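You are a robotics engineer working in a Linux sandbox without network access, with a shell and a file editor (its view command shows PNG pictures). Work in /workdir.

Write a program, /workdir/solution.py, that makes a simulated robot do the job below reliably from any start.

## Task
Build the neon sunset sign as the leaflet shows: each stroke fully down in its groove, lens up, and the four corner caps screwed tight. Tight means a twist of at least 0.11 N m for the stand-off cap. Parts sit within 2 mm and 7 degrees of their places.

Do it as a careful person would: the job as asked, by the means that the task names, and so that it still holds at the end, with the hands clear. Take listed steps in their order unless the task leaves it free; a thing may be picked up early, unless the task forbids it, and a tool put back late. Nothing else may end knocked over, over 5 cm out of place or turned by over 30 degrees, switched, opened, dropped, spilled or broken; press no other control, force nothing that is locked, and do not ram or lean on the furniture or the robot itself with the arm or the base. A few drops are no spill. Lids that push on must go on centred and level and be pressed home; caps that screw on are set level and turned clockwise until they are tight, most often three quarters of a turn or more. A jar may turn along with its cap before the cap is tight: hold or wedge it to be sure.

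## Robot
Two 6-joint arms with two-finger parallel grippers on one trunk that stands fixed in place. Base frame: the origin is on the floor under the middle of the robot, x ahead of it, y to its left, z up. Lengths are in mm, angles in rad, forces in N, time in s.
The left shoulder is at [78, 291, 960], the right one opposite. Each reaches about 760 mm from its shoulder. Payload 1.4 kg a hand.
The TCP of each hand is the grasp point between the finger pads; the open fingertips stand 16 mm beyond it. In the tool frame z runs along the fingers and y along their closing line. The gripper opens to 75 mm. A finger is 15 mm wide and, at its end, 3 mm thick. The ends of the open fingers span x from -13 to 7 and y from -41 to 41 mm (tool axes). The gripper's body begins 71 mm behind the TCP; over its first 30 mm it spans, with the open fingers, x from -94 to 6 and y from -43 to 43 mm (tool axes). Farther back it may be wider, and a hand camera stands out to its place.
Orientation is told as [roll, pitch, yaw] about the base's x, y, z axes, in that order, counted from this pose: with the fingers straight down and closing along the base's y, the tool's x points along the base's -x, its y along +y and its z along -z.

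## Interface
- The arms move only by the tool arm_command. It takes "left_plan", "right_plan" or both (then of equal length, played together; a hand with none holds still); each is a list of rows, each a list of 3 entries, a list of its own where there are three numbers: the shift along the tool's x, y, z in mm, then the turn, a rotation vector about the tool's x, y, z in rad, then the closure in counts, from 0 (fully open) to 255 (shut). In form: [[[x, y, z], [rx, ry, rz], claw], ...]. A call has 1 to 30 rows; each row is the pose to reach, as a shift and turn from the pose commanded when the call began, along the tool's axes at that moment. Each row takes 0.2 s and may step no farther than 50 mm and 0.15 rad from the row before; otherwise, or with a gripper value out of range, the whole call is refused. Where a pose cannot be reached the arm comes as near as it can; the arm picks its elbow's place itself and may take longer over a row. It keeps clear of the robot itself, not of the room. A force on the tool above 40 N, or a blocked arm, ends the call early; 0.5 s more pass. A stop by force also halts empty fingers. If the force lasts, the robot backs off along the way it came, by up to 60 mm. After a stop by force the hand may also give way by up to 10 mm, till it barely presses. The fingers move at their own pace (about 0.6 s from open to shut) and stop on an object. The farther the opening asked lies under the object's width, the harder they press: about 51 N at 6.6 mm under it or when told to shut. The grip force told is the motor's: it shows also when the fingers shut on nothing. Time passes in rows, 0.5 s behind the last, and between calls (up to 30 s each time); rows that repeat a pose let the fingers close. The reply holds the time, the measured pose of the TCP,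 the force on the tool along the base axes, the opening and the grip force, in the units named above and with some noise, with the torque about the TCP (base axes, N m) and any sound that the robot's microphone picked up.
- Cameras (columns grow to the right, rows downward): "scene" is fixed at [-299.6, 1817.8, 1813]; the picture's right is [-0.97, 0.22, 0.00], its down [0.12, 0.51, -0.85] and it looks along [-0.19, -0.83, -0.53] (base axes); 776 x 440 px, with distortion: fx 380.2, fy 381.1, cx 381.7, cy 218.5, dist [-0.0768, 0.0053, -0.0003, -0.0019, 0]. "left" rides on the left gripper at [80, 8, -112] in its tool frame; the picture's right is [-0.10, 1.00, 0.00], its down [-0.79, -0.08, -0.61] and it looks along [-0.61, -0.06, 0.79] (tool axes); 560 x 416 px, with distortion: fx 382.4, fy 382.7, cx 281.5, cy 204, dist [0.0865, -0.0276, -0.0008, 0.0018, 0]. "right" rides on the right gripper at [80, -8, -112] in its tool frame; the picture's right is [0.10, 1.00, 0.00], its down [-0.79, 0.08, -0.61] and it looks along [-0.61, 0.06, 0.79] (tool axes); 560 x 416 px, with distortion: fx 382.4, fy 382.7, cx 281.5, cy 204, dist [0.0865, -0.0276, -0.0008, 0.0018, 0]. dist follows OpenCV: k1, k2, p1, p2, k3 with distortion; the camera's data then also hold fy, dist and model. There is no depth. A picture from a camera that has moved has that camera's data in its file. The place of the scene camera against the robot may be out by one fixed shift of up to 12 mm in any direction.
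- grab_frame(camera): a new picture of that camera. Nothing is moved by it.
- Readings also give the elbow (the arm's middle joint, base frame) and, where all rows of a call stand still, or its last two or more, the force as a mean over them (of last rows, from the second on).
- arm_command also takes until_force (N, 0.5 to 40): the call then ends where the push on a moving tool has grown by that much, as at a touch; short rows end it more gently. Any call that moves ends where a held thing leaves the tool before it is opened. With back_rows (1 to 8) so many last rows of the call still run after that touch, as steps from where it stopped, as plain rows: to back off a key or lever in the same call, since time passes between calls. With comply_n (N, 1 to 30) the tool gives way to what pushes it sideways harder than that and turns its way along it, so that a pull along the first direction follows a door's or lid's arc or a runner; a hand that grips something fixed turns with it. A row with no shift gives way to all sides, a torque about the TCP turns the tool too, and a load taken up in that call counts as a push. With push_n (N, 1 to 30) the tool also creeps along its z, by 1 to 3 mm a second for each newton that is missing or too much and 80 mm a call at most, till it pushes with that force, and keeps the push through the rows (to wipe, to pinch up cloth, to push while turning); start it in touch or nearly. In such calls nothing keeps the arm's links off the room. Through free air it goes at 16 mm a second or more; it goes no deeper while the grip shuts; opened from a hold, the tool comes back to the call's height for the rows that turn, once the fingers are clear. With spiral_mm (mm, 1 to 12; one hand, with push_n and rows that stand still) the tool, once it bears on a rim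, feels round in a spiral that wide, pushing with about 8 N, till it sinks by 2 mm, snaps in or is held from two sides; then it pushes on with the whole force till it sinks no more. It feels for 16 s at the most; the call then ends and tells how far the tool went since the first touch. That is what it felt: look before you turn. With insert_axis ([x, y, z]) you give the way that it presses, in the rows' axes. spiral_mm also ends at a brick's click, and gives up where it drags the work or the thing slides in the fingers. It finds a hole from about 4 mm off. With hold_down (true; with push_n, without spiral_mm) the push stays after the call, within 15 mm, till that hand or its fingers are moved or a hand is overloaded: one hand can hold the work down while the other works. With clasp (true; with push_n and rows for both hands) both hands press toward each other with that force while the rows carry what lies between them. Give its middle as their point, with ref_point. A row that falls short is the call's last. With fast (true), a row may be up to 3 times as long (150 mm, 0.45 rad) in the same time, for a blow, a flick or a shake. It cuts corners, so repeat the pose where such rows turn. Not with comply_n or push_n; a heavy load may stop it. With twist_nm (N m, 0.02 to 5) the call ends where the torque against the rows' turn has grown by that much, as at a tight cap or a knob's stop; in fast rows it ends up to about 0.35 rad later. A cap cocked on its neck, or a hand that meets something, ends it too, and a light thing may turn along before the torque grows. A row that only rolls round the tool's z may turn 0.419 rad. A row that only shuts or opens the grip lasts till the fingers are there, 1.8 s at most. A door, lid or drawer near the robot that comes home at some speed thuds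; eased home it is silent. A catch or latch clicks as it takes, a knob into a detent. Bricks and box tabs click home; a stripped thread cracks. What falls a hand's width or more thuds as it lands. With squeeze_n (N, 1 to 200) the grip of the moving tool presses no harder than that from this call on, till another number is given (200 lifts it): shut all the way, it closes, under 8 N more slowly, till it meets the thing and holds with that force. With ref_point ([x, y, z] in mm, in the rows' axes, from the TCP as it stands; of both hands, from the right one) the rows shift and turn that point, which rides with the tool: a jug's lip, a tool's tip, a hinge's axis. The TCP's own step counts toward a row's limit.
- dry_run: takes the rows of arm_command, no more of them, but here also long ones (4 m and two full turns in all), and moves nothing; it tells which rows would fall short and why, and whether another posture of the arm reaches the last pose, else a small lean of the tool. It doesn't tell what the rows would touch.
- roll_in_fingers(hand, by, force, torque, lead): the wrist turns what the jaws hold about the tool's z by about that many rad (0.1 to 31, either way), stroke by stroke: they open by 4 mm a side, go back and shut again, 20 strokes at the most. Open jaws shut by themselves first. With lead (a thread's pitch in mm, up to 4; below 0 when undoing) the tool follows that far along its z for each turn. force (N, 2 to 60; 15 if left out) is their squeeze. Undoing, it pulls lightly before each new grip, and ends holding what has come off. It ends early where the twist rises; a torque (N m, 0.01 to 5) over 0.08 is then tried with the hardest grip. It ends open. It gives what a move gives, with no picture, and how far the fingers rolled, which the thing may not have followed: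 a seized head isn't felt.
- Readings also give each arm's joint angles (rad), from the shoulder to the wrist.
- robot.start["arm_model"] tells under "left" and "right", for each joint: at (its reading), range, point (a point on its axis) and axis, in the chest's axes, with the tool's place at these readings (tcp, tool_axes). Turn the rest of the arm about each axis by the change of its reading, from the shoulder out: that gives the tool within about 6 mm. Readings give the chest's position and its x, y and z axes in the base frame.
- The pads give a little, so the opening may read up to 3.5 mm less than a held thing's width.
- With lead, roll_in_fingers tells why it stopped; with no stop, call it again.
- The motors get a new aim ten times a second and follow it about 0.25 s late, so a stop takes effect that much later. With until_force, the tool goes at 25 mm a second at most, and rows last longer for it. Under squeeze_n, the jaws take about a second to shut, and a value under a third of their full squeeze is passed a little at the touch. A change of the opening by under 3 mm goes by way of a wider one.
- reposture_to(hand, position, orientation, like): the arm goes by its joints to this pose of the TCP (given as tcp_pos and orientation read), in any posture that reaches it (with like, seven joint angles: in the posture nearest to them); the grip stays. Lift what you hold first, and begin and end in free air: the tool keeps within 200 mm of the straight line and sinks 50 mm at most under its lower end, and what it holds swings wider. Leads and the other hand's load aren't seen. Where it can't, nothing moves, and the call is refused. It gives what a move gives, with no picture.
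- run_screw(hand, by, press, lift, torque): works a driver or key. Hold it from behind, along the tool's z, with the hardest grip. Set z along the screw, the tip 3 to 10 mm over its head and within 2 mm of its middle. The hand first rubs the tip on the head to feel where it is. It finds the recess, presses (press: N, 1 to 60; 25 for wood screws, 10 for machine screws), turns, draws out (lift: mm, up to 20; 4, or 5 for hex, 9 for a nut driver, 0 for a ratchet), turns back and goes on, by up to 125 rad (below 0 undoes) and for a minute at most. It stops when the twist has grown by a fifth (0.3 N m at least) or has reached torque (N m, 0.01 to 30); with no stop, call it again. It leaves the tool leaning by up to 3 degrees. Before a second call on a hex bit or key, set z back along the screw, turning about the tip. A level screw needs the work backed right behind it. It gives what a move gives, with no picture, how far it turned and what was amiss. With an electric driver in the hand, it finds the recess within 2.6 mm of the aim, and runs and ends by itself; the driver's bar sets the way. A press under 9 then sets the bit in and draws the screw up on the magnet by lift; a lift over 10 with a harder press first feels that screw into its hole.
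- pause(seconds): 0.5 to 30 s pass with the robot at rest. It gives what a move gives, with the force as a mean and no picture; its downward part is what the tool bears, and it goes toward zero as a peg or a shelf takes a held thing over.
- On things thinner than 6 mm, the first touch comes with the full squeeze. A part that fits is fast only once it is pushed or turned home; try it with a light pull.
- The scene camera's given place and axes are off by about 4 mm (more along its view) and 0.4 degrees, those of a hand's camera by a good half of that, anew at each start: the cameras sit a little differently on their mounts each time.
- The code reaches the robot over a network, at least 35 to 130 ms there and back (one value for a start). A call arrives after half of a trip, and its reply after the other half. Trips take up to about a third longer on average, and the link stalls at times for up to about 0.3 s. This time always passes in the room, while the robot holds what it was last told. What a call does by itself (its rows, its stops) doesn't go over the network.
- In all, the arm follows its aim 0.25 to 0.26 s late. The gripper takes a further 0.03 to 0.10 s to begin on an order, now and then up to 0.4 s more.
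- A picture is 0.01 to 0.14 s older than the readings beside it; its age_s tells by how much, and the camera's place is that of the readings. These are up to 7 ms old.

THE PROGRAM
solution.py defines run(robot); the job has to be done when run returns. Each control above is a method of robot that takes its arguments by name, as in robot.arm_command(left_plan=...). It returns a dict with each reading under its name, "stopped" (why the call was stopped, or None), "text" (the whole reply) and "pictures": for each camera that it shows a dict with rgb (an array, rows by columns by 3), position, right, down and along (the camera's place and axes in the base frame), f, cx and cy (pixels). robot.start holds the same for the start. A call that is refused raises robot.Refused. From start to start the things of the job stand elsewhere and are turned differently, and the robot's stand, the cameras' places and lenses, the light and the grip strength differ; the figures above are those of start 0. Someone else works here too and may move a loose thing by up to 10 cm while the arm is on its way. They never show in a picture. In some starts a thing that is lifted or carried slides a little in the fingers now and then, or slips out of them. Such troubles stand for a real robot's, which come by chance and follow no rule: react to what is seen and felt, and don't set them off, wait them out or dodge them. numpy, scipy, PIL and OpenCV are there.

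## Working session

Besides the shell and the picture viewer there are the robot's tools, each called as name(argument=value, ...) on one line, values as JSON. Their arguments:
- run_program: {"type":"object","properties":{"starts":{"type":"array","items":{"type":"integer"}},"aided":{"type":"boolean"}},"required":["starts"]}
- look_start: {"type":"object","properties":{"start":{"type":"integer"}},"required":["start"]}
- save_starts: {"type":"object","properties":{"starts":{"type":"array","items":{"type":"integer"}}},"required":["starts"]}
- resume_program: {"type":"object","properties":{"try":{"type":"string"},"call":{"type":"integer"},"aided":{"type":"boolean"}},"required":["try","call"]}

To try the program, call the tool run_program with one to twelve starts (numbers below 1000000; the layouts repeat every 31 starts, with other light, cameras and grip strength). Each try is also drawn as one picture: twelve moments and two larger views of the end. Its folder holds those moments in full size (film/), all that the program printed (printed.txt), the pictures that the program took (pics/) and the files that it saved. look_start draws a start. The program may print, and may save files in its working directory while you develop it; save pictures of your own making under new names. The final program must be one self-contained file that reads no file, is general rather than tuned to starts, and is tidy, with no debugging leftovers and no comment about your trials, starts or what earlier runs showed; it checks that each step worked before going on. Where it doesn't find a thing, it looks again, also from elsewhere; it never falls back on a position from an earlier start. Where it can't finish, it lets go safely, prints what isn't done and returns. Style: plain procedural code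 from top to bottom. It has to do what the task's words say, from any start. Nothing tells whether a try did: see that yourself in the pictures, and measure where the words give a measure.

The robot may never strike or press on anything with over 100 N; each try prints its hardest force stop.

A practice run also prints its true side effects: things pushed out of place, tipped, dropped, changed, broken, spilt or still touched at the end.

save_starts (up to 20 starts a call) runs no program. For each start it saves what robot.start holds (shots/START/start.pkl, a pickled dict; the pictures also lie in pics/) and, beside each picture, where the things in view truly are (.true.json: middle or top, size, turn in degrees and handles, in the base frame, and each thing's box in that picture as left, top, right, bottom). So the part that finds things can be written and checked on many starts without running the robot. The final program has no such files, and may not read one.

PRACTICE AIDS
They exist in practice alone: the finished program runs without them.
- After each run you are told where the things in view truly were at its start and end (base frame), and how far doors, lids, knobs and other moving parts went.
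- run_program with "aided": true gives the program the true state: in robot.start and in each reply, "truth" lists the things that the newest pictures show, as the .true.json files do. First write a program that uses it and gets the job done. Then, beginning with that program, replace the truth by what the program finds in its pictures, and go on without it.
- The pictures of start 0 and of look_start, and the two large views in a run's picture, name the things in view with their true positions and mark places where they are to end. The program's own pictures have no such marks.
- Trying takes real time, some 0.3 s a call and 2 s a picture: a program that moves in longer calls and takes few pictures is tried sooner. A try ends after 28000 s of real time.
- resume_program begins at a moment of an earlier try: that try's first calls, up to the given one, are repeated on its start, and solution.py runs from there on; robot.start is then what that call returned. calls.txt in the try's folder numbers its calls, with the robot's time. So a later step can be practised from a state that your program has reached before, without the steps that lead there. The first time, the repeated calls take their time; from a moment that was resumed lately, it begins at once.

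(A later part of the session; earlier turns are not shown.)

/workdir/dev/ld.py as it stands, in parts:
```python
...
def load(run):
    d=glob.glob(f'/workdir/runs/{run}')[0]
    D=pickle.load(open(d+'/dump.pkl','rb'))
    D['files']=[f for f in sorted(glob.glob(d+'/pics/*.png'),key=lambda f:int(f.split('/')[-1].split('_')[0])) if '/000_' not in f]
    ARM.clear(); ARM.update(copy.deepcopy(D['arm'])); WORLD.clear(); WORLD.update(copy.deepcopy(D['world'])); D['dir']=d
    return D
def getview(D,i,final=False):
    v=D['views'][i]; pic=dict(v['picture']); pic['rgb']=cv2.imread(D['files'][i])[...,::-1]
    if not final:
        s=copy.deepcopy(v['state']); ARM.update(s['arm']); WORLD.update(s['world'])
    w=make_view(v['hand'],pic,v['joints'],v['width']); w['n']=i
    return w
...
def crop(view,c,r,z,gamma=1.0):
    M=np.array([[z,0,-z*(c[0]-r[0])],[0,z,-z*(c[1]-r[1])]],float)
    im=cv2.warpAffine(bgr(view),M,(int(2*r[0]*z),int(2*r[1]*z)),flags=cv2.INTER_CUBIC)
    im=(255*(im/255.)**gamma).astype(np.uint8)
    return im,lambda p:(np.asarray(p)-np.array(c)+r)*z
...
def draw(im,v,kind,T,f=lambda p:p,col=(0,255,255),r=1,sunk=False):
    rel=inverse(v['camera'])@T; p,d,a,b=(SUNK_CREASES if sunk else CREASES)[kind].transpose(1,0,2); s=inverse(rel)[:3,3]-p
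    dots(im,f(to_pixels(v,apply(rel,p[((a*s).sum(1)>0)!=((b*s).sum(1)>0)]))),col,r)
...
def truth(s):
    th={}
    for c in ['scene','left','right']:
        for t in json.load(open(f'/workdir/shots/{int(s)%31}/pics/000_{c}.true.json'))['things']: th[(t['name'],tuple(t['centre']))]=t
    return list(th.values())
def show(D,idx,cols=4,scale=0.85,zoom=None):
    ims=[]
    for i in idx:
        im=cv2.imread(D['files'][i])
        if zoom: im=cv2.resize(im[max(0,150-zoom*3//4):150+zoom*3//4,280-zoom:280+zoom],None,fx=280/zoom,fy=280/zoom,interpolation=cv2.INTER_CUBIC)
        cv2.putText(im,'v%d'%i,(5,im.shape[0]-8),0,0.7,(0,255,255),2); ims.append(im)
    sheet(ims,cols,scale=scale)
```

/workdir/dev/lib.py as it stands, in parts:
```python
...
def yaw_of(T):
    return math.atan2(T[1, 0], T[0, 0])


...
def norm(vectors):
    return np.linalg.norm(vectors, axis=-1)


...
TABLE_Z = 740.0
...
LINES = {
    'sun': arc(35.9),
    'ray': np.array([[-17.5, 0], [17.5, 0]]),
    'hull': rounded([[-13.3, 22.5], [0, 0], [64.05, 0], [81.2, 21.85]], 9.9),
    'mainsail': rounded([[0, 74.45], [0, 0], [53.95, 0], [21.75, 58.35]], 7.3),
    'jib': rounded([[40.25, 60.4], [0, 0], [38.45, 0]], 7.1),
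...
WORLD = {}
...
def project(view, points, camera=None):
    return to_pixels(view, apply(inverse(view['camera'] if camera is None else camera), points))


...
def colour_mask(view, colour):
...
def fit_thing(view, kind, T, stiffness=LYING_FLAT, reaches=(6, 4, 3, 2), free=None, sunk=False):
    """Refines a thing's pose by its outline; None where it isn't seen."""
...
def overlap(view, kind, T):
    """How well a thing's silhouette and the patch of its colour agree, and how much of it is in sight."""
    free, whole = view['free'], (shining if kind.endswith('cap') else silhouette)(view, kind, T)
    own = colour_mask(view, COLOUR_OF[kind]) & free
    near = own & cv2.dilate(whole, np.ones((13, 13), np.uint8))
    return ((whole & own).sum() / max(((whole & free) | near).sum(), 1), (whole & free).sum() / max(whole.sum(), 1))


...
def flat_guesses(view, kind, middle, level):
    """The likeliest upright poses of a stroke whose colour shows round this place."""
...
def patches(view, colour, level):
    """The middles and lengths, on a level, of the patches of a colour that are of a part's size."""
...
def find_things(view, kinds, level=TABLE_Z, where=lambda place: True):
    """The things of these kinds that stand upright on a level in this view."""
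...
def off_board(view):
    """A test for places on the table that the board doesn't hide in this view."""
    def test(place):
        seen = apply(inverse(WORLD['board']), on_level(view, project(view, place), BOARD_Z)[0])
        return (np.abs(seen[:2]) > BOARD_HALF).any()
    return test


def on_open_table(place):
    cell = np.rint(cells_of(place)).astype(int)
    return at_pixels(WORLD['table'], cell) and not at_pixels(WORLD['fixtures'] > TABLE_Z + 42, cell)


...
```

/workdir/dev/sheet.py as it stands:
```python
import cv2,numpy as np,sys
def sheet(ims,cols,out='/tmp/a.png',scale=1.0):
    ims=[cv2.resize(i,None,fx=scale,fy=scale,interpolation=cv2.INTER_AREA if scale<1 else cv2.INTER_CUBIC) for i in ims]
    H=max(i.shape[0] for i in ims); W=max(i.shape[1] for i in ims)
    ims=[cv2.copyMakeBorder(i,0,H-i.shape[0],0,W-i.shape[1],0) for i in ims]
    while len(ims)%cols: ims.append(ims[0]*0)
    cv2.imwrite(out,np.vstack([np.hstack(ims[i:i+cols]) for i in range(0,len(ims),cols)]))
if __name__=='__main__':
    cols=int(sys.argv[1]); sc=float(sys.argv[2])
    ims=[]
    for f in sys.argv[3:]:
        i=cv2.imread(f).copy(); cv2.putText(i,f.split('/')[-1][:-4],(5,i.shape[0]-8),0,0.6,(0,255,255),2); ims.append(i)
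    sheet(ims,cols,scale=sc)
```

```bash
cd /workdir/dev; cat src/p7_c_board.py src/p8_main.py
```

```text
# ---------------------------------------------------------------- moving the board

EASY_RADIUS, NEAREST_STUD, STUD_OPENING = 495.0, 275.0, 24.0
STUD_POINTS = np.c_[STUDS, np.zeros(4)]


def hover(hand, goal, claw=None):
    """Brings the held thing, or else the TCP, to goal() and measures the board; the view, or None after a slip."""
    for attempt in range(3):
        WORLD['board'], held = levelled(WORLD['board'], BOARD_Z), ARM[hand]['held']
        if not held:
            park(OTHER[hand])
            travel(hand, within_reach(hand, goal()), claw)
        elif not carry(hand, goal()):
            return None
        view = look(hand)
        if held and not see_grip(view) and held['moves'] < 3:
            return None
        if see_board(view, goal()[:3, 3], held_pixels(view)) or attempt == 2:
            return view
        if not locate_board(hand):
            raise RuntimeError('the board is nowhere to be seen')


def board_distance(A, B):
    """How far the studs lie apart, in the mean, between poses of the board."""
    return norm(STUD_POINTS @ np.swapaxes((A - B)[..., :3, :3], -1, -2) + (A - B)[..., None, :3, 3]).mean(-1)


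def board_goal():
    """The best place for the board: its studs in easy reach, and no loose thing shut in by it."""
    board = levelled(WORLD['board'], BOARD_Z)
    boards = np.array([board] + [flat_pose(board[0, 3] + x, board[1, 3] + y, BOARD_Z, yaw_of(board) + yaw)
                                 for x in range(-220, 71, 10) for y in range(-180, 181, 15)
                                 for yaw in np.radians(range(-48, 49, 8))])
    studs = STUD_POINTS @ np.swapaxes(boards[:, :3, :3], 1, 2) + boards[:, None, :3, 3]
    radii = np.minimum(*[norm((studs - SHOULDER[hand])[..., :2]) - min(frame_shift(hand)[0], 0) for hand in HANDS])
    costs = ((np.maximum(radii - EASY_RADIUS, 0) / 10) ** 1.3).sum(1)
    rim = box_points((*-BOARD_HALF - 16, 0), (*BOARD_HALF + 16, 1), 30)[::2]
    cells = np.rint(cells_of(rim @ np.swapaxes(boards[:, :3, :3], 1, 2) + boards[:, None, :3, 3]))
    fits = at_pixels(WORLD['table'] & (WORLD['fixtures'] <= TABLE_Z), cells).all(1) & (studs[..., 0].min(1) > NEAREST_STUD)
    costs[1:] += np.where(fits, 3 + board_distance(boards, board) / 60, np.inf)[1:]
    for thing in WORLD['things']:
        if not thing['askew']:
            costs[1:] += 0.6 * (gap_to_board(boards, outline_of(thing)) < 34)[1:]
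            shut_in = room_for(thing, height_maps([thing])) is None
            room = room_for(thing, height_maps([thing], with_board=False)) if shut_in else None
            if room is not None:
                costs += 25 * (gap_to_board(boards, room[room[:, 2] < BOARD_Z + 22][::3]) < 28)
    return boards[costs.argmin()]


def dragged(board, stud, shift):
    """Where the board comes to lie when one of its studs is drawn by this shift."""
    for _ in range(8):
        lever = np.cross([0, 0, 1], board[:3, :3] @ STUD_POINTS[stud]) / norm(STUDS[stud])
        slide = np.linalg.solve(np.eye(3) + np.outer(lever, lever), shift / 8)
        board = flat_pose(*board[:3, 3] + slide, yaw_of(board) + lever @ slide / norm(STUDS[stud]))
    return board


def pull_board(goal):
    """Draws the board by a bare stud toward a pose; False if no pull would bring it nearer."""
    board, maps, table, pulls = levelled(WORLD['board'], BOARD_Z), height_maps(), GRASPS['cap'], []
    for stud in set(range(len(STUDS))) - WORLD['capped']:
        shift = apply(goal, STUD_POINTS[stud]) - apply(board, STUD_POINTS[stud])
        shift *= min(1, 75 / (norm(shift) + 1e-6))
        gain = board_distance(board, goal) - board_distance(dragged(board, stud, shift), goal)
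        holds = shifted(table['pose'], stud_place(stud) - [0, 0, 1.5])
        for hand in HANDS if gain > 4 else ():
            costs = table['cost'] + pose_costs(hand, holds, np.full(len(holds), STUD_OPENING), maps) + pose_costs(
                hand, shifted(holds, shift), np.full(len(holds), 8), (WORLD['fixtures'],) * 2)
            pulls.append((costs.min() - gain / 6, stud, hand, costs.argmin(), shift.tolist()))
    cost, stud, hand, grasp, shift = min(pulls, default=[np.inf] * 5)
    if not np.isfinite(cost):
        return False

    def hold():
        return shifted(table['pose'][grasp], stud_place(stud) - [0, 0, 1.5])

    log('PULL', stud, hand, np.array(shift), 'tilt', round(math.degrees(TILTS[grasp % len(TILTS)])))  #DBG
    hover(hand, lambda: raised(hold(), 24), claw_for(STUD_OPENING))
    if board_distance(levelled(WORLD['board'], BOARD_Z), board) > 15:
        return True
    settle(hand, hold(), 2.5, 1.8, 0.04, 4)
    lag = lag_of(hand)
    set_grip(hand, 0, squeeze_n=30)
    start = tool(hand)
    if 2 < ARM[hand]['width'] < 9:
        path = [shifted(start, share * np.array(shift)) for share in np.linspace(0, 1, 12)]
        drive(hand, [pushing(hand, T, apply(T, TIP), 4 * unit(np.array(shift)), lag) for T in path])
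    log('  pulled', ARM[hand]['width'], apply(tool(hand), TIP) - apply(start, TIP), WORLD['reply'][hand + '_force'])  #DBG
    WORLD['board'] = dragged(board, stud, (apply(tool(hand), TIP) - apply(start, TIP)) * [1, 1, 0])
    log('  foreseen', WORLD['board'][:2, 3], math.degrees(yaw_of(WORLD['board'])))  #DBG
    let_go(hand, STUD_OPENING - 6)
    locate_board(hand)
    return True


def arrange_board():
    """Moves the board where that is needed, having cleared its way; False if it stays where it is."""
    locate_board()
    start, goal = levelled(WORLD['board'], BOARD_Z), board_goal()
    log('ARRANGE', start[:2, 3], math.degrees(yaw_of(start)), goal[:2, 3], math.degrees(yaw_of(goal)))  #DBG
    if board_distance(start, goal) < 10:
        return False
    boards = np.array([blend(start, goal, share) for share in np.linspace(0, 1, 6)])
    way, stuck = np.max([board_footprint(T, 25) for T in boards], 0), []
    for _ in range(2 * len(WORLD['things'])):
        things = [thing for thing in things_but(*stuck)
                  if gap_to_board(boards, outline_of(thing)).min() < min(32, gap_to_board(start, outline_of(thing)) - 3)]
        if not things:
            break
        if not move_away(things[0], way):
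            stuck.append(things[0])
    for _ in range(10):
        if board_distance(levelled(WORLD['board'], BOARD_Z), goal) < 12 or not pull_board(goal):
            break
    return board_distance(levelled(WORLD['board'], BOARD_Z), start) > 8


# ---------------------------------------------------------------- fetching

def fetch(kind, finish):
    """Gets a thing into a hand that can bring it to its goal, at the cost finish(hand, maps); the hand, or None."""
    arranged, righting = False, kind in FALLS
    for _ in range(22):
        if righting and known('fallen ' + kind):
            righting = stand_up(kind)
            continue
        if not known(kind):
            if kind not in KINDS or not search(kind, WORLD['board'][:3, 3]):
                return None
            continue
        askew = [thing for thing in known(kind) if thing['askew']]
        maps = height_maps(things_but(*askew))
        costs = {hand: finish(hand, maps) for hand in HANDS}
        awkward = min((costs[hand] + GRASPS[kind]['cost']).min() for hand in HANDS) > 7
        plan = plan_for(askew or known(kind), costs)
        log('PLAN', kind, plan and (plan['hand'], round(float(plan['cost']), 1), plan['thing']['pose'][:3, 3].round().tolist(), 'tilt', round(180 - lean_of(GRASPS[kind]['pose'][plan['grasp']])), 'skew', int(plan['skew']), plan['place'][:2, 3].tolist() if 'place' in plan else ''))  #DBG
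        stuck = plan is None or plan['cost'] > LAST_RESORT
        if stuck and any(clear_round(thing) or rake(thing) for thing in known(kind) if not can_pick(thing, maps)):
            continue
        if (stuck or awkward and not askew) and not arranged:
            arranged = True
            if arrange_board():
                continue
        if plan is None:
            return None
        if pick(plan):
            if 'place' not in plan:
                return plan['hand']
            put_down(plan['hand'], plan['place'])
    return None


def tell_sides(thing):
    """Looks along a fallen ray, from either end, to tell its lens from its foot."""
    flip, for_flip = flat_pose(0, 0, 0, math.pi), 0.0
    for _, view in zip(range(3), close_views(nearer_hand(thing['pose'][:3, 3]), thing['pose'], (0, 180))):
        fits = [ray_fit(view, 'fallen ray', thing['pose'] @ T, close_spread(thing), (0,)) for T in (np.eye(4), flip)]
        log('  fallen', [fit and round(float(fit['miss']), 2) for fit in fits], true_near(thing['pose'][:3, 3]))  #DBG
        if all(fits) and min(fit['miss'] for fit in fits) < 0.85:
            thing['pose'], for_flip = fits[0]['pose'], for_flip + fits[0]['miss'] - fits[1]['miss']
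        if abs(for_flip) > 0.25:
            break
    thing['pose'] = thing['pose'] @ (flip if for_flip > 0 else np.eye(4))


def stand_up(kind):
    """Takes a fallen ray or cap across its width and sets it on its foot; False if it can't be taken."""
    fallen = 'fallen ' + kind
    for thing in known(fallen) if kind == 'ray' else ():
        tell_sides(thing)
    hand = fetch(fallen, lambda hand, maps: GRASPS[fallen]['righting'])
    if hand is None:
        return not known(fallen)
    print(f'Setting a {fallen} upright.')
    held, holds = ARM[hand]['held'], GRASPS[kind]['pose']
    grip = held['grip'] @ FALLS[kind]
    grasp = np.argmin(((holds - inverse(grip))[:, :3, :3] ** 2).sum((1, 2)))
    log('STAND UP', hand, np.degrees(turn_of(grip @ pose() @ holds[grasp])))  #DBG
    # The wrist turns as far as the table lets it; the thing drops through the last few degrees.
    grip[:3, :3] = holds[grasp, :3, :3].T
    ARM[hand]['held'] = dict(new_thing(kind, levelled(held['pose'], TABLE_Z)), grasp=grasp, grip=grip, taken=grip)
    rise(hand, 45)
    set_aside(hand)
    return True


# ---------------------------------------------------------------- the job

def rake_in_far_things():
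    """While the jib is still loose, draws in what is out of the hands' reach."""
    for _ in range(10):
        far = [thing for thing in WORLD['things'] if not can_pick(thing, height_maps([thing]))]
        if not far or not (any(clear_round(thing) or rake(thing) for thing in far) or arrange_board()):
            return


def mend_strokes():
    """Checks all strokes that are in, and sets those in again that have come up."""
    for groove in unseated_grooves():
        note_unseated(groove)
        build_stroke(groove)


def build_sign():
    """Does the leaflet's steps in their order, and ends at the first one that can't be done."""
    if not survey():
        return
    arrange_board()
    for groove, (kind, *_) in enumerate(GROOVES):
        log('GROOVE', groove, kind)  #DBG
        if kind == 'jib':
            rake_in_far_things()
        if not build_stroke(groove):
            log('FAILED', groove)  #DBG
            continue  #DBG
            return
    mend_strokes()
    arrange_board()
    for stud in sorted(range(len(STUDS)), key=lambda stud: -stud_place(stud)[0]):
        log('STUD', stud)  #DBG
        build_cap(stud)
    mend_strokes()


def hands_clear():
    """Sets down whatever is still held, and draws both arms back."""
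    for hand in HANDS:
        if holding(hand):
            set_aside(hand)
        park(hand)


def run(robot):
    begin(robot)
    try:  #DBG
        work(robot)  #DBG
    finally:  #DBG
        dump()  #DBG
def work(robot):  #DBG
    for step in (build_sign, hands_clear):
        try:
            step()
        except Exception as trouble:
            print(f'Had to stop: {trouble!r}')
            import traceback; traceback.print_exc()  #DBG
    undone = [f'stroke {groove + 1} ({kind})' for groove, (kind, *_) in enumerate(GROOVES) if groove not in WORLD['filled']]
    undone += [f'cap {stud + 1}' for stud in range(len(STUDS)) if stud not in WORLD['tight']]
    print('Not done: ' + ', '.join(undone) if undone else 'The sign is built.')
```

```bash
cd /workdir/dev; cat > t25.py <<'E'
from ld import *
D=load('036_start131')
show(D,list(range(0,40)),8,0.36)
E
python t25.py; grep -n "things" ../runs/036_start131/log.txt | head -3 | cut -c1-1500
```

```text
21:[116 c79 v33] things [('cap', [279.0, -212.0], 0.85, 5), ('cap', [282.0, -325.0], 0.83, 4), ('cap', [301.0, 25.0], 0.84, 7), ('cap', [312.0, -169.0], 0.81, 6), ('gull', [595.0, 161.0], 0.81, 8), ('hull', [734.0, -429.0], 0.79, 2), ('jib', [465.0, -294.0], 0.94, 8), ('long wave', [346.0, -322.0], 0.72, 4), ('long wave', [416.0, 181.0], 0.71, 7), ('long wave', [471.0, 367.0], 0.7, 3), ('mainsail', [702.0, 303.0], 0.63, 3), ('ray', [290.0, -92.0], 0.92, 8), ('ray', [369.0, -473.0], 0.94, 4), ('ray', [374.0, -384.0], 0.94, 2), ('ray', [404.0, 381.0], 0.94, 3), ('ray', [630.0, 214.0], 0.93, 7), ('short wave', [293.0, -428.0], 0.87, 3), ('short wave', [472.0, 249.0], 0.86, 5), ('sun', [540.0, 294.0], 0.87, 8)]
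```

View /tmp/a.png

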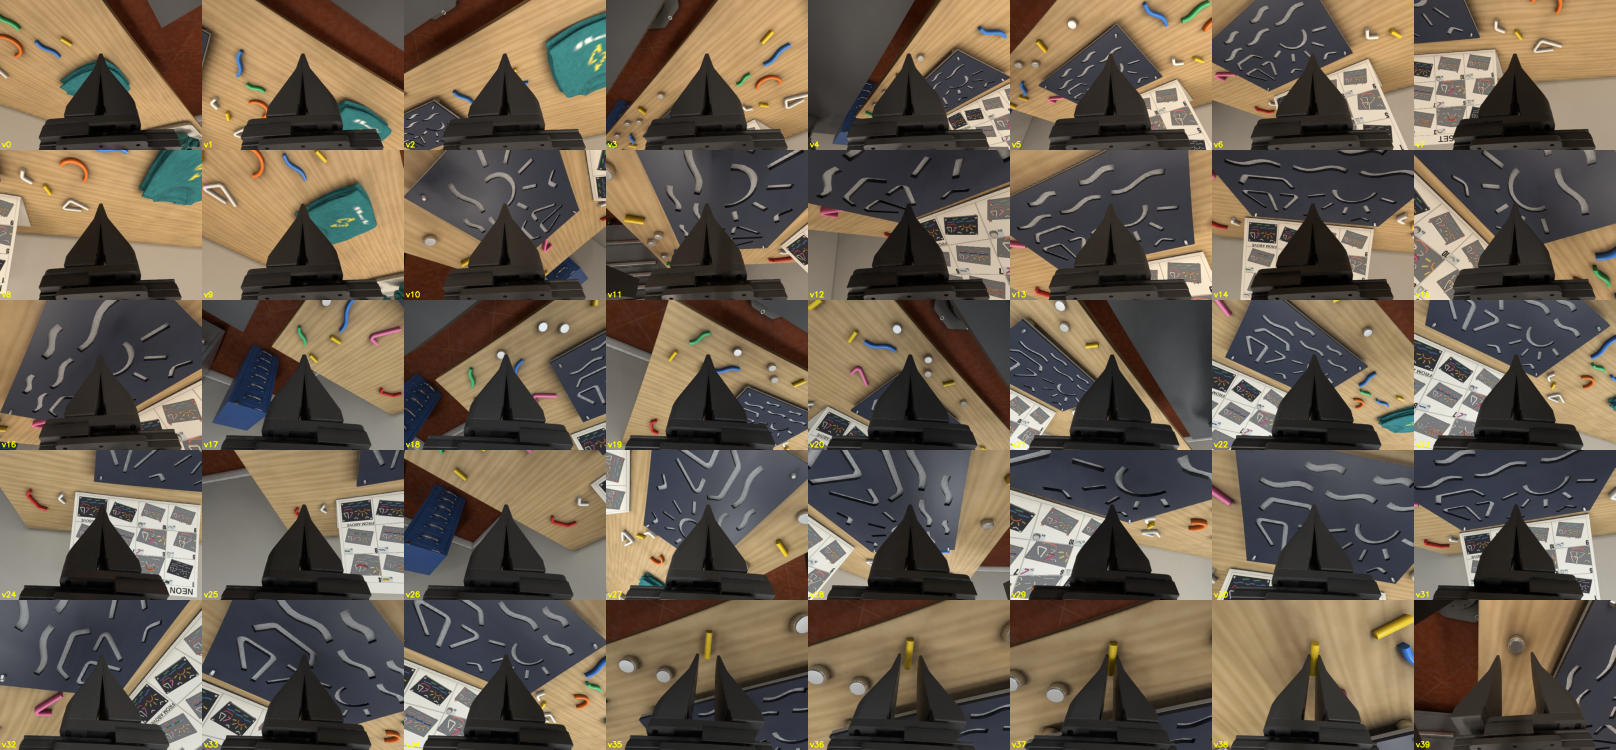

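```bash
cd /workdir/dev; sed -n 1,274p src/p3_parts.py | grep -n "def " ; sed -n '/^def patches/,$p' src/p3_parts.py
```

```text
17:def hue_table():
26:def log_ratios(image):
31:def learn_wood(hand, rgb):
40:def colour_mask(view, colour):
52:def stroke_creases(mesh):
65:def cap_creases():
79:def silhouette(view, kind, T, margin=0):
90:def measure_thing(view, kind, relative, reach, free, sunk=False):
120:def stiffness_about(T, frame, spread):
132:def fit_thing(view, kind, T, stiffness=LYING_FLAT, reaches=(6, 4, 3, 2), free=None, sunk=False):
153:def shining(view, kind, T):
166:def overlap(view, kind, T):
174:def ray_fit(view, kind, T, stiffness=LYING_FLAT, yaws=(0, math.pi)):
181:def shine_near(view, T, height):
189:def roundness(points):
195:def lying_cap_fit(view, T):
212:def flat_guesses(view, kind, middle, level):
234:def patches(view, colour, level):
248:def find_things(view, kinds, level=TABLE_Z, where=lambda place: True):
def patches(view, colour, level):
    """The middles and lengths, on a level, of the patches of a colour that are of a part's size."""
    mask = cv2.morphologyEx(colour_mask(view, colour) & view['free'], cv2.MORPH_OPEN, np.ones((3, 3), np.uint8))
    _, labels, stats, _ = cv2.connectedComponentsWithStats(mask)
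    found = []
    for label in np.nonzero(stats[1:, cv2.CC_STAT_AREA] >= 30)[0] + 1:
        points = on_level(view, np.argwhere(labels == label)[::3, ::-1], level + 8)
        middle, length = points.mean(0), np.ptp(points, axis=0).max()
        sight = middle - view['camera'][:3, 3]
        if 8 < length < 150 and norm(sight) < 600 and norm(sight[:2]) < -1.7 * sight[2]:
            found.append((middle, length))
    return found


def find_things(view, kinds, level=TABLE_Z, where=lambda place: True):
    """The things of these kinds that stand upright on a level in this view."""
    found = []
    for colour in sorted({COLOUR_OF[kind] for kind in kinds}):
        for middle, length in patches(view, colour, level):
            fits = []
            for kind in kinds:
                if COLOUR_OF[kind] != colour or not where(middle) or kind.endswith('cap') and length > 40:
                    continue
                if kind == 'cap':
                    top = on_level(view, project(view, middle), level + CAP_HEIGHT)[0]
                    fits.append(fit_thing(view, kind, flat_pose(top[0], top[1], level, 0)))
                elif kind == 'fallen cap':
                    top = on_level(view, project(view, middle), level + 1.8 * CAP_RADIUS)[0]
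                    fits.append(lying_cap_fit(view, flat_pose(top[0], top[1], level, 0)))
                elif kind == 'fallen ray':
                    fits += [ray_fit(view, kind, guess) for guess in flat_guesses(view, 'ray', middle, level)]
                else:
                    fits += [fit_thing(view, kind, guess) for guess in flat_guesses(view, kind, middle, level)]
            fits = [fit for fit in fits if fit and where(fit['pose'][:3, 3] + [0, 0, 8])]
            for fit in fits:
                fit['match'], fit['sight'] = overlap(view, fit['kind'], fit['pose'])
                fit['score'] = fit['match'] * fit['share'] * fit['sight'] ** 0.3
            best = max(fits, key=lambda fit: fit['score'], default=None)
            if best and best['score'] > 0.25:
                found.append(best)
    return found
```

```bash
cd /workdir/dev; cat > t25.py <<'E'
from ld import *
D=load('036_start131')
P=np.array([703,-333,748.])
ims=[]
for i in [24,25,26]+list(range(139,164)):
    v=getview(D,i)
    if i<34:
        v=getview(D,33); v=getview(D,i,final=True)
    if 'table' not in WORLD: WORLD['table']=D['world']['table']; WORLD['fixtures']=D['world']['fixtures']
    px=project(v,P)
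    px=np.ravel(px)
    if not(0<px[0]<560 and 0<px[1]<416) or not v['free'][int(px[1]),int(px[0])]: continue
    print(i,px.round(),'open',on_open_table(P),'offboard',off_board(v)(P),[ (m.round().tolist(),round(l)) for m,l in patches(v,'white',TABLE_Z) if norm(m-P)<60])
    for f in find_things(v,['gull','mainsail','cap']):
        if norm(f['pose'][:3,3]-P)<60: print('    ',f['kind'],f['pose'][:3,3].round(),round(f['score'],2),round(f['match'],2),round(f['share'],2),round(f['sight'],2))
    im,f=crop(v,px,np.array([50,40]),3); ims.append(im)
    m=colour_mask(v,'white')&v['free']; w=dict(v,rgb=np.dstack([m*255]*3).astype(np.uint8)); im,f=crop(w,px,np.array([50,40]),3); ims.append(im)
ims.append(cv2.resize(np.uint8(np.dstack([WORLD['table']*120,(WORLD['fixtures']>TABLE_Z)*120,(WORLD['fixtures']>TABLE_Z+42)*200])),(300,240)))
sheet(ims,6,scale=0.8)
E
python t25.py; sed -n '/^def map_table/,/^def /p' src/p5_plan.py
```

```text
24 [177. 132.] open True offboard True [([707.0, -341.0, 748.0], 56)]
25 [343. 162.] open True offboard True [([705.0, -341.0, 748.0], 59)]
26 [499. 138.] open True offboard True [([697.0, -285.0, 748.0], 85), ([706.0, -342.0, 748.0], 57)]
147 [178. 124.] open True offboard True [([707.0, -340.0, 748.0], 57)]
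148 [342. 158.] open True offboard True [([706.0, -340.0, 748.0], 57)]
149 [499. 137.] open True offboard True [([698.0, -285.0, 748.0], 85), ([707.0, -342.0, 748.0], 57)]
153 [ 26. 298.] open True offboard True []
155 [153. 277.] open True offboard True []
def map_table(views):
    """Finds the table's top and what stands on it for good: the leaflet and other clutter."""
    seen, wood, white = np.zeros((3,) + MAP_SHAPE, np.float32)
    for view in views:
        eye, pixels = view['camera'][:3, 3], project(view, MAP_POINTS)
        shown = at_pixels(view['free'], pixels) & (norm(MAP_POINTS[..., :2] - eye[:2]) < 2.2 * (eye[2] - TABLE_Z))
        shown &= (MAP_POINTS - eye) @ view['camera'][:3, 2] > 0
        seen += shown
        # The floor comes near the wood in colour, but is redder.
        redness = log_ratios(view['smooth'])[0] - log_ratios(ARM[view['hand']]['wood'])[0]
        wood += shown & at_pixels(colour_mask(view, 'wood') & (redness < 0.2), pixels)
        white += shown & at_pixels(colour_mask(view, 'white'), pixels)
    _, labels = cv2.connectedComponents(cv2.morphologyEx(np.uint8(wood > seen / 2), cv2.MORPH_OPEN, disc(12)))
    areas, table = np.bincount(labels.ravel()), np.zeros(MAP_SHAPE, np.uint8)
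    fill_hull(table, np.argwhere((labels > 0) & (areas[labels] > 0.1 * areas[1:].max(initial=0)))[:, ::-1])
    hidden = np.uint8((seen > 0) & (wood == 0) & (MAP_POINTS[..., 0] > PLATE_FRONT + 50))
    hidden &= 1 - board_footprint(WORLD['board'], 10)
    hidden = cv2.morphologyEx(cv2.morphologyEx(hidden, cv2.MORPH_CLOSE, disc(3)) & table, cv2.MORPH_OPEN, disc(18))
    heights = np.float32(CLUTTER_HEIGHT * hidden)
    count, labels = cv2.connectedComponents(hidden)
    for label in range(1, count):
        patch = labels == label
        if white[patch].sum() > 0.3 * seen[patch].sum() and patch.any(1).sum() * MAP_CELL > 150:
            behind = MAP_CELL * (np.arange(MAP_SHAPE[1]) - patch.argmax(1)[:, None])
            page = patch.any(1)[:, None] & (behind >= 0) & (behind < LEAFLET_DEPTH)
            heights[page] = np.minimum(20 + LEAFLET_SLOPE * behind[page], LEAFLET_HEIGHT)
    WORLD['fixtures'] = np.maximum(PLATE, TABLE_Z + cv2.dilate(heights, disc(4)))
    WORLD['table'] = table
    WORLD['unseen'] = np.uint8(seen == 0) & table


def draw_thing(heights, kind, T):
```

View /tmp/a.png

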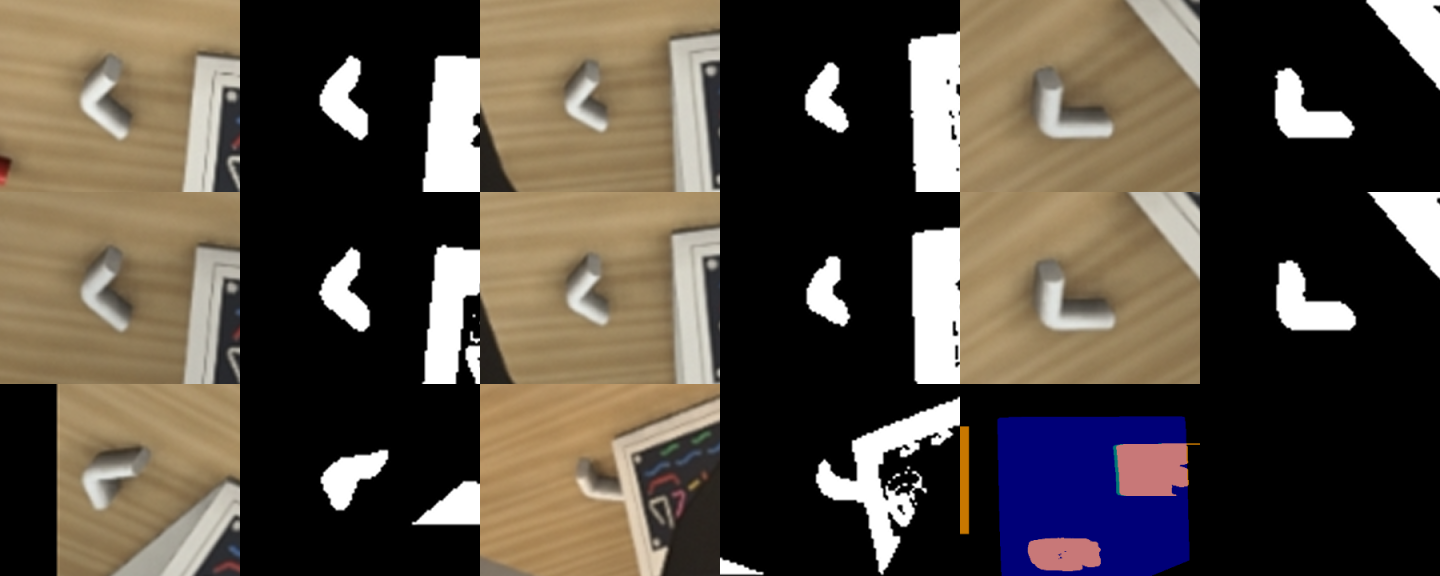

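```bash
cd /workdir/dev; sed -n 1,232p src/p3_parts.py
```

```text
# ---------------------------------------------------------------- colours

COLOUR_OF = {'sun': 'orange', 'ray': 'yellow', 'hull': 'red', 'mainsail': 'white', 'jib': 'pink',
             'long wave': 'blue', 'short wave': 'green', 'gull': 'white', 'cap': 'white',
             'fallen ray': 'yellow', 'fallen cap': 'white'}

# Each colour's log ratios of red to green and of green to blue, less those of the table's wood.
HUES = [('wood', 0, 0), ('wood', 0.05, 0.1), ('yellow', 0.02, 0.65), ('yellow', 0.07, 1.3),
        ('orange', 0.45, 0.45), ('orange', 0.62, 0.85), ('red', 0.85, -0.2), ('red', 1.1, -0.08),
        ('pink', 0.45, -0.58), ('pink', 0.62, -0.58), ('blue', -0.62, -0.74), ('blue', -0.82, -0.82),
        ('green', -0.85, 0.06), ('green', -1.08, 0.18), ('white', -0.16, -0.26),
        ('other', -0.27, -0.62), ('other', -1.3, -0.4)]
COLOURS = sorted({name for name, *_ in HUES})


def hue_table():
    a, b = np.meshgrid(np.arange(-100, 101) / 50, np.arange(-100, 101) / 50, indexing='ij')
    nearest = np.argmin([np.hypot(a - hue_a, b - hue_b) for _, hue_a, hue_b in HUES], 0)
    return np.array([COLOURS.index(name) for name, *_ in HUES], np.uint8)[nearest]


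HUE_TABLE = hue_table()


def log_ratios(image):
    logs = np.log(image + 2)
    return logs[..., 0] - logs[..., 1], logs[..., 1] - logs[..., 2]


def learn_wood(hand, rgb):
    """Takes the table's colour, as this hand's camera shows it, from a picture with enough of it."""
    image = cv2.blur(rgb.astype(np.float32), (3, 3))
    a, b = log_ratios(image)
    wood = (image[..., 1] > 70) & (a > 0.05) & (a < 0.35) & (b > 0.2) & (b < 0.55)
    if wood.mean() > 0.2:
        ARM[hand]['wood'] = np.median(image[wood], 0)


def colour_mask(view, colour):
    if 'colours' not in view:
        wood = ARM[view['hand']]['wood']
        a, b = (np.clip(np.rint((ratio - own) * 50), -100, 100).astype(int) + 100
                for ratio, own in zip(log_ratios(view['smooth']), log_ratios(wood)))
        bright = view['smooth'].max(2) > 0.3 * wood.max()
        view['colours'] = np.where(bright, HUE_TABLE[a, b], COLOURS.index('other'))
    return np.uint8(view['colours'] == COLOURS.index(colour))


# ---------------------------------------------------------------- outlines

def stroke_creases(mesh):
    """Points on a stroke's mesh edges, their directions, and the normals of the faces beside them."""
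    around = np.roll(mesh, -1, 1) - mesh
    along = np.diff(mesh, axis=0)
    faces = unit(np.cross(around[:-1], along))
    creases = [np.dstack([mesh[:-1] + along / 2, unit(along), faces, np.roll(faces, 1, 1)]).reshape(-1, 12)]
    for end, outward in ((0, -unit(along[0].mean(0))), (-1, unit(along[-1].mean(0)))):
        for corner, edge, face in zip(mesh[end], around[end], faces[end]):
            count = max(1, round(norm(edge) / 1.6))
            creases += [np.r_[corner + edge * (k + 0.5) / count, unit(edge), face, outward] for k in range(count)]
    return np.vstack(creases).reshape(-1, 4, 3)


def cap_creases():
    """The rim of a cap's bright top, in the form of a stroke's creases."""
    angles = np.linspace(0, 2 * math.pi, 40, endpoint=False)
    out = np.c_[np.cos(angles), np.sin(angles), np.zeros(40)]
    up = np.tile([0, 0, 1.0], (40, 1))
    return np.stack([CAP_TOP_RADIUS * out + CAP_HEIGHT * up, np.cross(up, out),
                     up + 0.01 * out, 0.01 * out - up], 1)


CREASES = {kind: stroke_creases(MESHES[kind]) for kind in [*LINES, 'fallen ray']}
CREASES['cap'] = cap_creases()
SUNK_CREASES = {kind: stroke_creases(stroke_mesh(kind, SUNK_PROFILE)) for kind in LINES}


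def silhouette(view, kind, T, margin=0):
    """The pixels that a thing covers at the pose T."""
    mask = np.zeros(view['free'].shape, np.uint8)
    points = apply(inverse(view['camera']) @ T, MESHES[kind])
    pixels = to_pixels(view, points)
    if points[..., 2].min() > 20 and at_pixels(view['free'], pixels).any():
        for near, far in zip(pixels, pixels[1:]):
            fill_hull(mask, np.vstack([near, far]))
    return cv2.dilate(mask, np.ones((2 * margin + 1,) * 2, np.uint8)) if margin else mask


def measure_thing(view, kind, relative, reach, free, sunk=False):
    """A thing's outline in the picture: its points, pixel normals and how far off they lie."""
    points, directions, one, other = (SUNK_CREASES if sunk else CREASES)[kind].transpose(1, 0, 2)
    sight = inverse(relative)[:3, 3] - points
    pixels = to_pixels(view, apply(relative, points))
    seen = (((one * sight).sum(1) > 0) != ((other * sight).sum(1) > 0)) & at_pixels(free, pixels)
    if seen.sum() < 8:
        return None
    points, pixels, outward = points[seen], pixels[seen], unit(one + other)[seen]
    tangents = to_pixels(view, apply(relative, points + 0.5 * directions[seen])) - pixels
    normals = unit(tangents[:, ::-1] * [1, -1])
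    normals *= np.sign(((to_pixels(view, apply(relative, points + 0.5 * outward)) - pixels) * normals).sum(1))[:, None]
    offsets = np.arange(-reach - 3, reach + 3.01, 0.5)
    places = pixels[:, None] + normals[:, None] * offsets[:, None]
    profile = sample(view['smooth'], places)
    own = sample(colour_mask(view, COLOUR_OF[kind]).astype(np.float32), places)
    change, inside = profile[:, 5:-3] - profile[:, 3:-5], unit(profile[:, :-8])
    # A change of shade counts for less than a change of hue.
    shade = (change * inside).sum(2) * (0.2 if COLOUR_OF[kind] == 'white' else 0.9) ** 0.5
    strength = np.sqrt(np.maximum((change ** 2).sum(2) - shade ** 2, 0))
    if kind == 'cap':
        bluish = profile[..., 2] - 0.4 * profile[..., 0]
        strength = np.maximum(bluish[:, 3:-5] - bluish[:, 5:-3], 0) * (0.1 + own[:, :-8])
    else:
        strength *= cv2.blur(np.clip(own[:, :-8] - own[:, 8:], 0, 1), (3, 1))
    off, strength = peaks(strength, offsets[4:-4], reach)
    found = (strength > 3) & at_pixels(free, pixels + normals * off[:, None])
    return points[found], normals[found], off[found], seen.sum()


def stiffness_about(T, frame, spread):
    """How firmly the pose T is believed in, from its spread along and about another frame's axes."""
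    relative = inverse(frame) @ T
    transfer = np.zeros((6, 6))
    transfer[:3, :3] = transfer[3:, 3:] = relative[:3, :3]
    transfer[:3, 3:] = np.cross(np.eye(3), relative[:3, 3]) @ relative[:3, :3]
    return transfer.T @ np.diag(1 / np.square(spread)) @ transfer


LYING_FLAT = np.diag(1 / np.square([30, 30, 0.05, 0.002, 0.002, 1.0]))


def fit_thing(view, kind, T, stiffness=LYING_FLAT, reaches=(6, 4, 3, 2), free=None, sunk=False):
    """Refines a thing's pose by its outline; None where it isn't seen."""
    free = view['free'] if free is None else free
    relative, moved = inverse(view['camera']) @ T, np.zeros(6)
    for reach in reaches:
        edges = measure_thing(view, kind, relative, reach, free, sunk)
        if edges is None or len(edges[0]) < 8:
            return None
        points, normals, off, tried = edges
        jacobian = edge_jacobian(view, relative, points, normals)
        step, _ = robust_step(jacobian, -off, reach / 3, stiffness, stiffness @ moved)
        relative, moved = relative @ pose(step[:3], step[3:]), moved + step
    misses = np.minimum(np.abs(jacobian @ step - off), 1.5)
    hits = int((misses < 1.0).sum())
    return {'kind': kind, 'pose': view['camera'] @ relative, 'hits': hits, 'share': hits / tried,
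            'miss': (misses.sum() + 1.5 * (tried - len(misses))) / tried}


KNURL = apply(FALLS['cap'], round_mesh(CAP_RADIUS, CAP_HEIGHT, 48))


def shining(view, kind, T):
    """The pixels in which a polished cap mirrors the room and not the table."""
    mask = np.zeros(view['free'].shape, np.uint8)
    if kind == 'cap':
        fill_hull(mask, project(view, apply(T, CREASES['cap'][:, 0])))
        return mask
    rings, sight = apply(T, KNURL), unit(T[:3, 3] - view['camera'][:3, 3])
    normals, pixels = unit(rings[0] - rings[0].mean(0)), project(view, rings)
    for k in np.nonzero((normals @ sight < 0) & (sight[2] - 2 * (normals @ sight) * normals[:, 2] > -0.12))[0]:
        fill_hull(mask, pixels[:, [k - 1, k, (k + 1) % len(normals)]].reshape(-1, 2))
    return mask


def overlap(view, kind, T):
    """How well a thing's silhouette and the patch of its colour agree, and how much of it is in sight."""
    free, whole = view['free'], (shining if kind.endswith('cap') else silhouette)(view, kind, T)
    own = colour_mask(view, COLOUR_OF[kind]) & free
    near = own & cv2.dilate(whole, np.ones((13, 13), np.uint8))
    return ((whole & own).sum() / max(((whole & free) | near).sum(), 1), (whole & free).sum() / max(whole.sum(), 1))


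def ray_fit(view, kind, T, stiffness=LYING_FLAT, yaws=(0, math.pi)):
    """The best fit of an upright or a fallen ray about the pose T, or None."""
    fits = filter(None, [fit_thing(view, kind, T @ flat_pose(0, aside, 0, yaw), stiffness, (10, 7, 5, 3, 2))
                         for aside in (-5, 0, 5) for yaw in yaws])
    return min(fits, key=lambda fit: fit['miss'], default=None)


def shine_near(view, T, height):
    """The points, at this height over the pose T, of the largest grey patch near it; or None."""
    grey = cv2.morphologyEx(colour_mask(view, 'white') & view['free'], cv2.MORPH_OPEN, np.ones((3, 3), np.uint8))
    count, labels = cv2.connectedComponents(grey)
    found = [on_level(view, np.argwhere(labels == label)[:, ::-1], T[2, 3] + height) for label in range(1, count)]
    return max((points for points in found if norm(points.mean(0)[:2] - T[:2, 3]) < 24), key=len, default=None)


def roundness(points):
    """The share of a patch's points that lie within a circle of its size."""
    flat = points[:, :2] - points[:, :2].mean(0)
    return (norm(flat) < 2 * np.linalg.det(np.cov(flat.T)) ** 0.25).mean()


def lying_cap_fit(view, T):
    """The best fit of a cap that lies on its side near the pose T, turned from it by under a right angle; or None."""
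    points, fits = shine_near(view, T, 1.8 * CAP_RADIUS), []
    for yaw in yaw_of(T) + np.radians(np.arange(-87, 88, 6)) if points is not None else ():
        guess = flat_pose(*points.mean(0)[:2], T[2, 3], yaw)
        shown = np.argwhere(shining(view, 'fallen cap', guess))[:, ::-1]
        if len(shown):
            guess = shifted(guess, points.mean(0) - on_level(view, shown, points[0, 2]).mean(0))
            fits.append({'kind': 'fallen cap', 'pose': guess, 'share': overlap(view, 'fallen cap', guess)[0]})
    return max((fit for fit in fits if fit['share'] > 0.5), key=lambda fit: fit['share'], default=None)


# ---------------------------------------------------------------- finding loose things

CELL = 1.5


def flat_guesses(view, kind, middle, level):
    """The likeliest upright poses of a stroke whose colour shows round this place."""
    marks = np.arange(-66, 67) * CELL
    x, y = np.meshgrid(middle[0] + marks, middle[1] + marks)
    pixels = project(view, np.dstack([x, y, np.full_like(x, level + 8)]))
    votes = at_pixels(view['free'], pixels) * (2.0 * at_pixels(colour_mask(view, COLOUR_OF[kind]), pixels) - 1)
    eye = view['camera'][:3, 3]
    parallax = (middle[:2] - eye[:2]) / (eye[2] - level - 8)
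    half = min(52, int((norm(MESHES[kind][..., :2]).max() + 8 * norm(parallax)) / CELL) + 3)
    guesses = []
    for yaw in np.radians(np.arange(0, 180 if kind in REVERSIBLE else 360, 8)):
        line = apply(pose(turn=(0, 0, yaw)), MESHES[kind][:, 5])[:, :2]
        template = np.zeros((2 * half + 1,) * 2, np.float32)
        cv2.polylines(template, [np.int32(((line + parallax * z) / CELL + half) * 8) for z in (-6, -2, 1, 4)],
                      False, 1, 4, shift=3)
        _, score, _, (col, row) = cv2.minMaxLoc(cv2.matchTemplate(np.float32(votes), template, cv2.TM_CCORR))
        guesses.append((score / template.sum(), score, x[0, col + half], y[row + half, 0], yaw))
    guesses.sort(key=lambda guess: -guess[1])
    best = guesses[:1] + [guess for guess in guesses if abs(wrap(guess[4] - guesses[0][4])) > 0.3][:1]
    return [flat_pose(x, y, level, yaw) for share, _, x, y, yaw in best if share > 0.2]
```

```bash
cd /workdir/dev; cat > t25.py <<'E'
from ld import *
D=load('036_start131')
P=np.array([703,-333,748.])
print(LINES['gull'], [t for t in truth(131) if 'gull' in t['name']])
ims=[]
for i in [147,148,149,153]:
    v=getview(D,i)
    px=np.ravel(project(v,P))
    for m,l in patches(v,'white',TABLE_Z):
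        if norm(m-P)>30: continue
        for kind in ['gull','mainsail']:
          for g in flat_guesses(v,kind,m,TABLE_Z):
            f=fit_thing(v,kind,g)
            if f: print(i,kind,f['pose'][:3,3].round(),round(math.degrees(yaw_of(f['pose']))),f['share'],overlap(v,kind,f['pose']), 'open',on_open_table(f['pose'][:3,3]+[0,0,8]))
            if f and kind=='gull':
                im,ff=crop(v,px,np.array([50,40]),4); draw(im,v,kind,f['pose'],ff); ims.append(im)
sheet(ims,4,scale=0.9)
E
python t25.py; grep -n "gull" ../runs/036_start131/log.txt | cut -c1-250 | head -60; cat ../runs/036_start131/*.txt | grep -i gull | cut -c1-300 | tail -8; ls ../runs/036_start131
```

```text
[[-21.45        16.2       ]
 [ -5.6048793    4.23305569]
 [ -4.33686473   3.42744802]
 [ -2.95568428   2.83651213]
 [ -1.49737839   2.47566786]
 [ -0.00000001   2.35433105]
 [  1.49737838   2.47566786]
 [  2.95568427   2.83651213]
 [  4.33686472   3.42744802]
 [  5.60487929   4.23305568]
 [ 21.45        16.2       ]] [{'name': 'neon gull', 'centre': [703.0, -333.0, 748.0], 'size': [47.0, 21.0, 15.0], 'yaw': 1.0, 'tilt': 0, 'foot_top_z': [740.0, 755.0]}, {'name': 'neon gull', 'centre': [587.0, 165.0, 748.0], 'size': [47.0, 21.0, 15.0], 'yaw': 21.0, 'tilt': 0, 'foot_top_z': [740.0, 755.0]}]
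147 gull [ 689. -283.  740.] -48 0.42857142857142855 (np.float64(0.5741206030150754), np.float64(1.0)) open False
147 gull [ 696. -286.  740.] -24 0.29508196721311475 (np.float64(0.5591939546599496), np.float64(1.0)) open False
148 gull [ 781. -280.  740.] 53 0.1935483870967742 (np.float64(0.3593582887700535), np.float64(1.0)) open False
148 gull [ 691. -282.  740.] -40 0.3968253968253968 (np.float64(0.5), np.float64(1.0)) open False
149 gull [ 696. -286.  740.] -21 0.22950819672131148 (np.float64(0.5947368421052631), np.float64(1.0)) open False
149 gull [ 689. -284.  740.] -45 0.3269230769230769 (np.float64(0.6363636363636364), np.float64(0.9901960784313726)) open False
21:[116 c79 v33] things [('cap', [279.0, -212.0], 0.85, 5), ('cap', [282.0, -325.0], 0.83, 4), ('cap', [301.0, 25.0], 0.84, 7), ('cap', [312.0, -169.0], 0.81, 6), ('gull', [595.0, 161.0], 0.81, 8), ('hull', [734.0, -429.0], 0.79, 2), ('jib', [465.0, 
51:[174 c108 v42] AWAY gull [594.67, 160.83] [532.0, 376.0]
52:[180 c111 v43]   refit gull [-0.16, -2.3, 0.19] 0.1 56 0.92 0.35
55:[183 c114 v44]   refit gull [-0.21, 0.17, 0.46] -0.03 50 0.93 0.35
64:[195 c123 v46] DOWN gull [0.4, -0.46, 0.96]
475:[970 c545 v133] GROOVE 14 gull
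476:[970 c545 v133] PLAN gull ('left', 1.1, [532.0, 376.0, 740.0], 'tilt', 8, 'skew', 0, '')
477:[979 c549 v134]   refit gull [0.99, -2.33, 0.23] -0.24 56 0.97 0.3
480:[982 c552 v135]   refit gull [-0.22, 0.39, 0.42] 0.02 44 0.88 0.44
498:[1014 c569 v138] GROOVE 15 gull
499:[1014 c569 v138] SEARCH gull [436.73, -48.67, 770.62]
500:[1024 c573 v139]   take_in gull [('cap', [411.0, 303.0, 740.0], 0.58), ('fallen cap', [452.0, 35.0, 770.0], 0.33)]
501:[1029 c575 v140]   take_in gull [('cap', [530.0, -321.0, 740.0], 0.58)]
502:[1039 c579 v141]   take_in gull []
503:[1048 c582 v142]   take_in gull [('gull', [699.0, 124.0, 740.0], 0.36), ('fallen cap', [470.0, -115.0, 770.0], 0.71)]
505:[1058 c588 v144]   take_in gull [('fallen cap', [482.0, -151.0, 770.0], 0.34), ('fallen cap', [482.0, -151.0, 770.0], 0.34), ('fallen cap', [452.0, 29.0, 770.0], 0.4), ('fallen cap', [452.0, 29.0, 770.0], 0.4), ('fallen cap', [503.0, 111.0, 770.0
506:[1062 c590 v145]   take_in gull [('cap', [281.0, -208.0, 740.0], 0.82)]
507:[1064 c592 v146]   take_in gull []
508:[1067 c594 v147]   take_in gull []
509:[1069 c596 v148]   take_in gull [('cap', [531.0, -321.0, 740.0], 0.8)]
510:[1071 c598 v149]   take_in gull [('cap', [531.0, -323.0, 740.0], 0.81)]
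511:[1074 c600 v150]   take_in gull [('cap', [531.0, -322.0, 740.0], 0.64)]
512:[1076 c602 v151]   take_in gull [('cap', [282.0, -207.0, 740.0], 0.77), ('cap', [526.0, -318.0, 740.0], 0.6)]
513:[1080 c604 v152]   take_in gull [('cap', [282.0, -325.0, 740.0], 0.77), ('cap', [280.0, -208.0, 740.0], 0.81)]
514:[1082 c606 v153]   take_in gull [('cap', [282.0, -325.0, 740.0], 0.77), ('cap', [280.0, -208.0, 740.0], 0.8), ('cap', [529.0, -321.0, 740.0], 0.72)]
515:[1088 c609 v154]   take_in gull [('cap', [281.0, -207.0, 740.0], 0.57)]
516:[1090 c611 v155]   take_in gull []
517:[1092 c613 v156]   take_in gull []
518:[1095 c615 v157]   take_in gull [('cap', [413.0, 305.0, 740.0], 0.82)]
519:[1097 c617 v158]   take_in gull [('cap', [413.0, 302.0, 740.0], 0.85)]
520:[1101 c619 v159]   take_in gull [('cap', [413.0, 304.0, 740.0], 0.83)]
521:[1103 c621 v160]   take_in gull [('cap', [281.0, -204.0, 740.0], 0.45)]
522:[1106 c623 v161]   take_in gull []
523:[1109 c625 v162]   take_in gull []
524:[1112 c627 v163]   take_in gull []
678:[1432 c824 v194]   cap height True (np.float64(4.5), np.float64(0.6)) ('neon gull', [495.0, 82.0, 774.0], -71.0, 0, [766.0, 781.0])
[1101 c619 v159]   take_in gull [('cap', [413.0, 304.0, 740.0], 0.83)]
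[1103 c621 v160]   take_in gull [('cap', [281.0, -204.0, 740.0], 0.45)]
[1106 c623 v161]   take_in gull []
[1109 c625 v162]   take_in gull []
[1112 c627 v163]   take_in gull []
[1432 c824 v194]   cap height True (np.float64(4.5), np.float64(0.6)) ('neon gull', [495.0, 82.0, 774.0], -71.0, 0, [766.0, 781.0])
Stroke 15, the gull, is in.
Not done: stroke 16 (gull)
calls.txt
dump.pkl
film
film.png
log.txt
pics
printed.txt
solution.py
```

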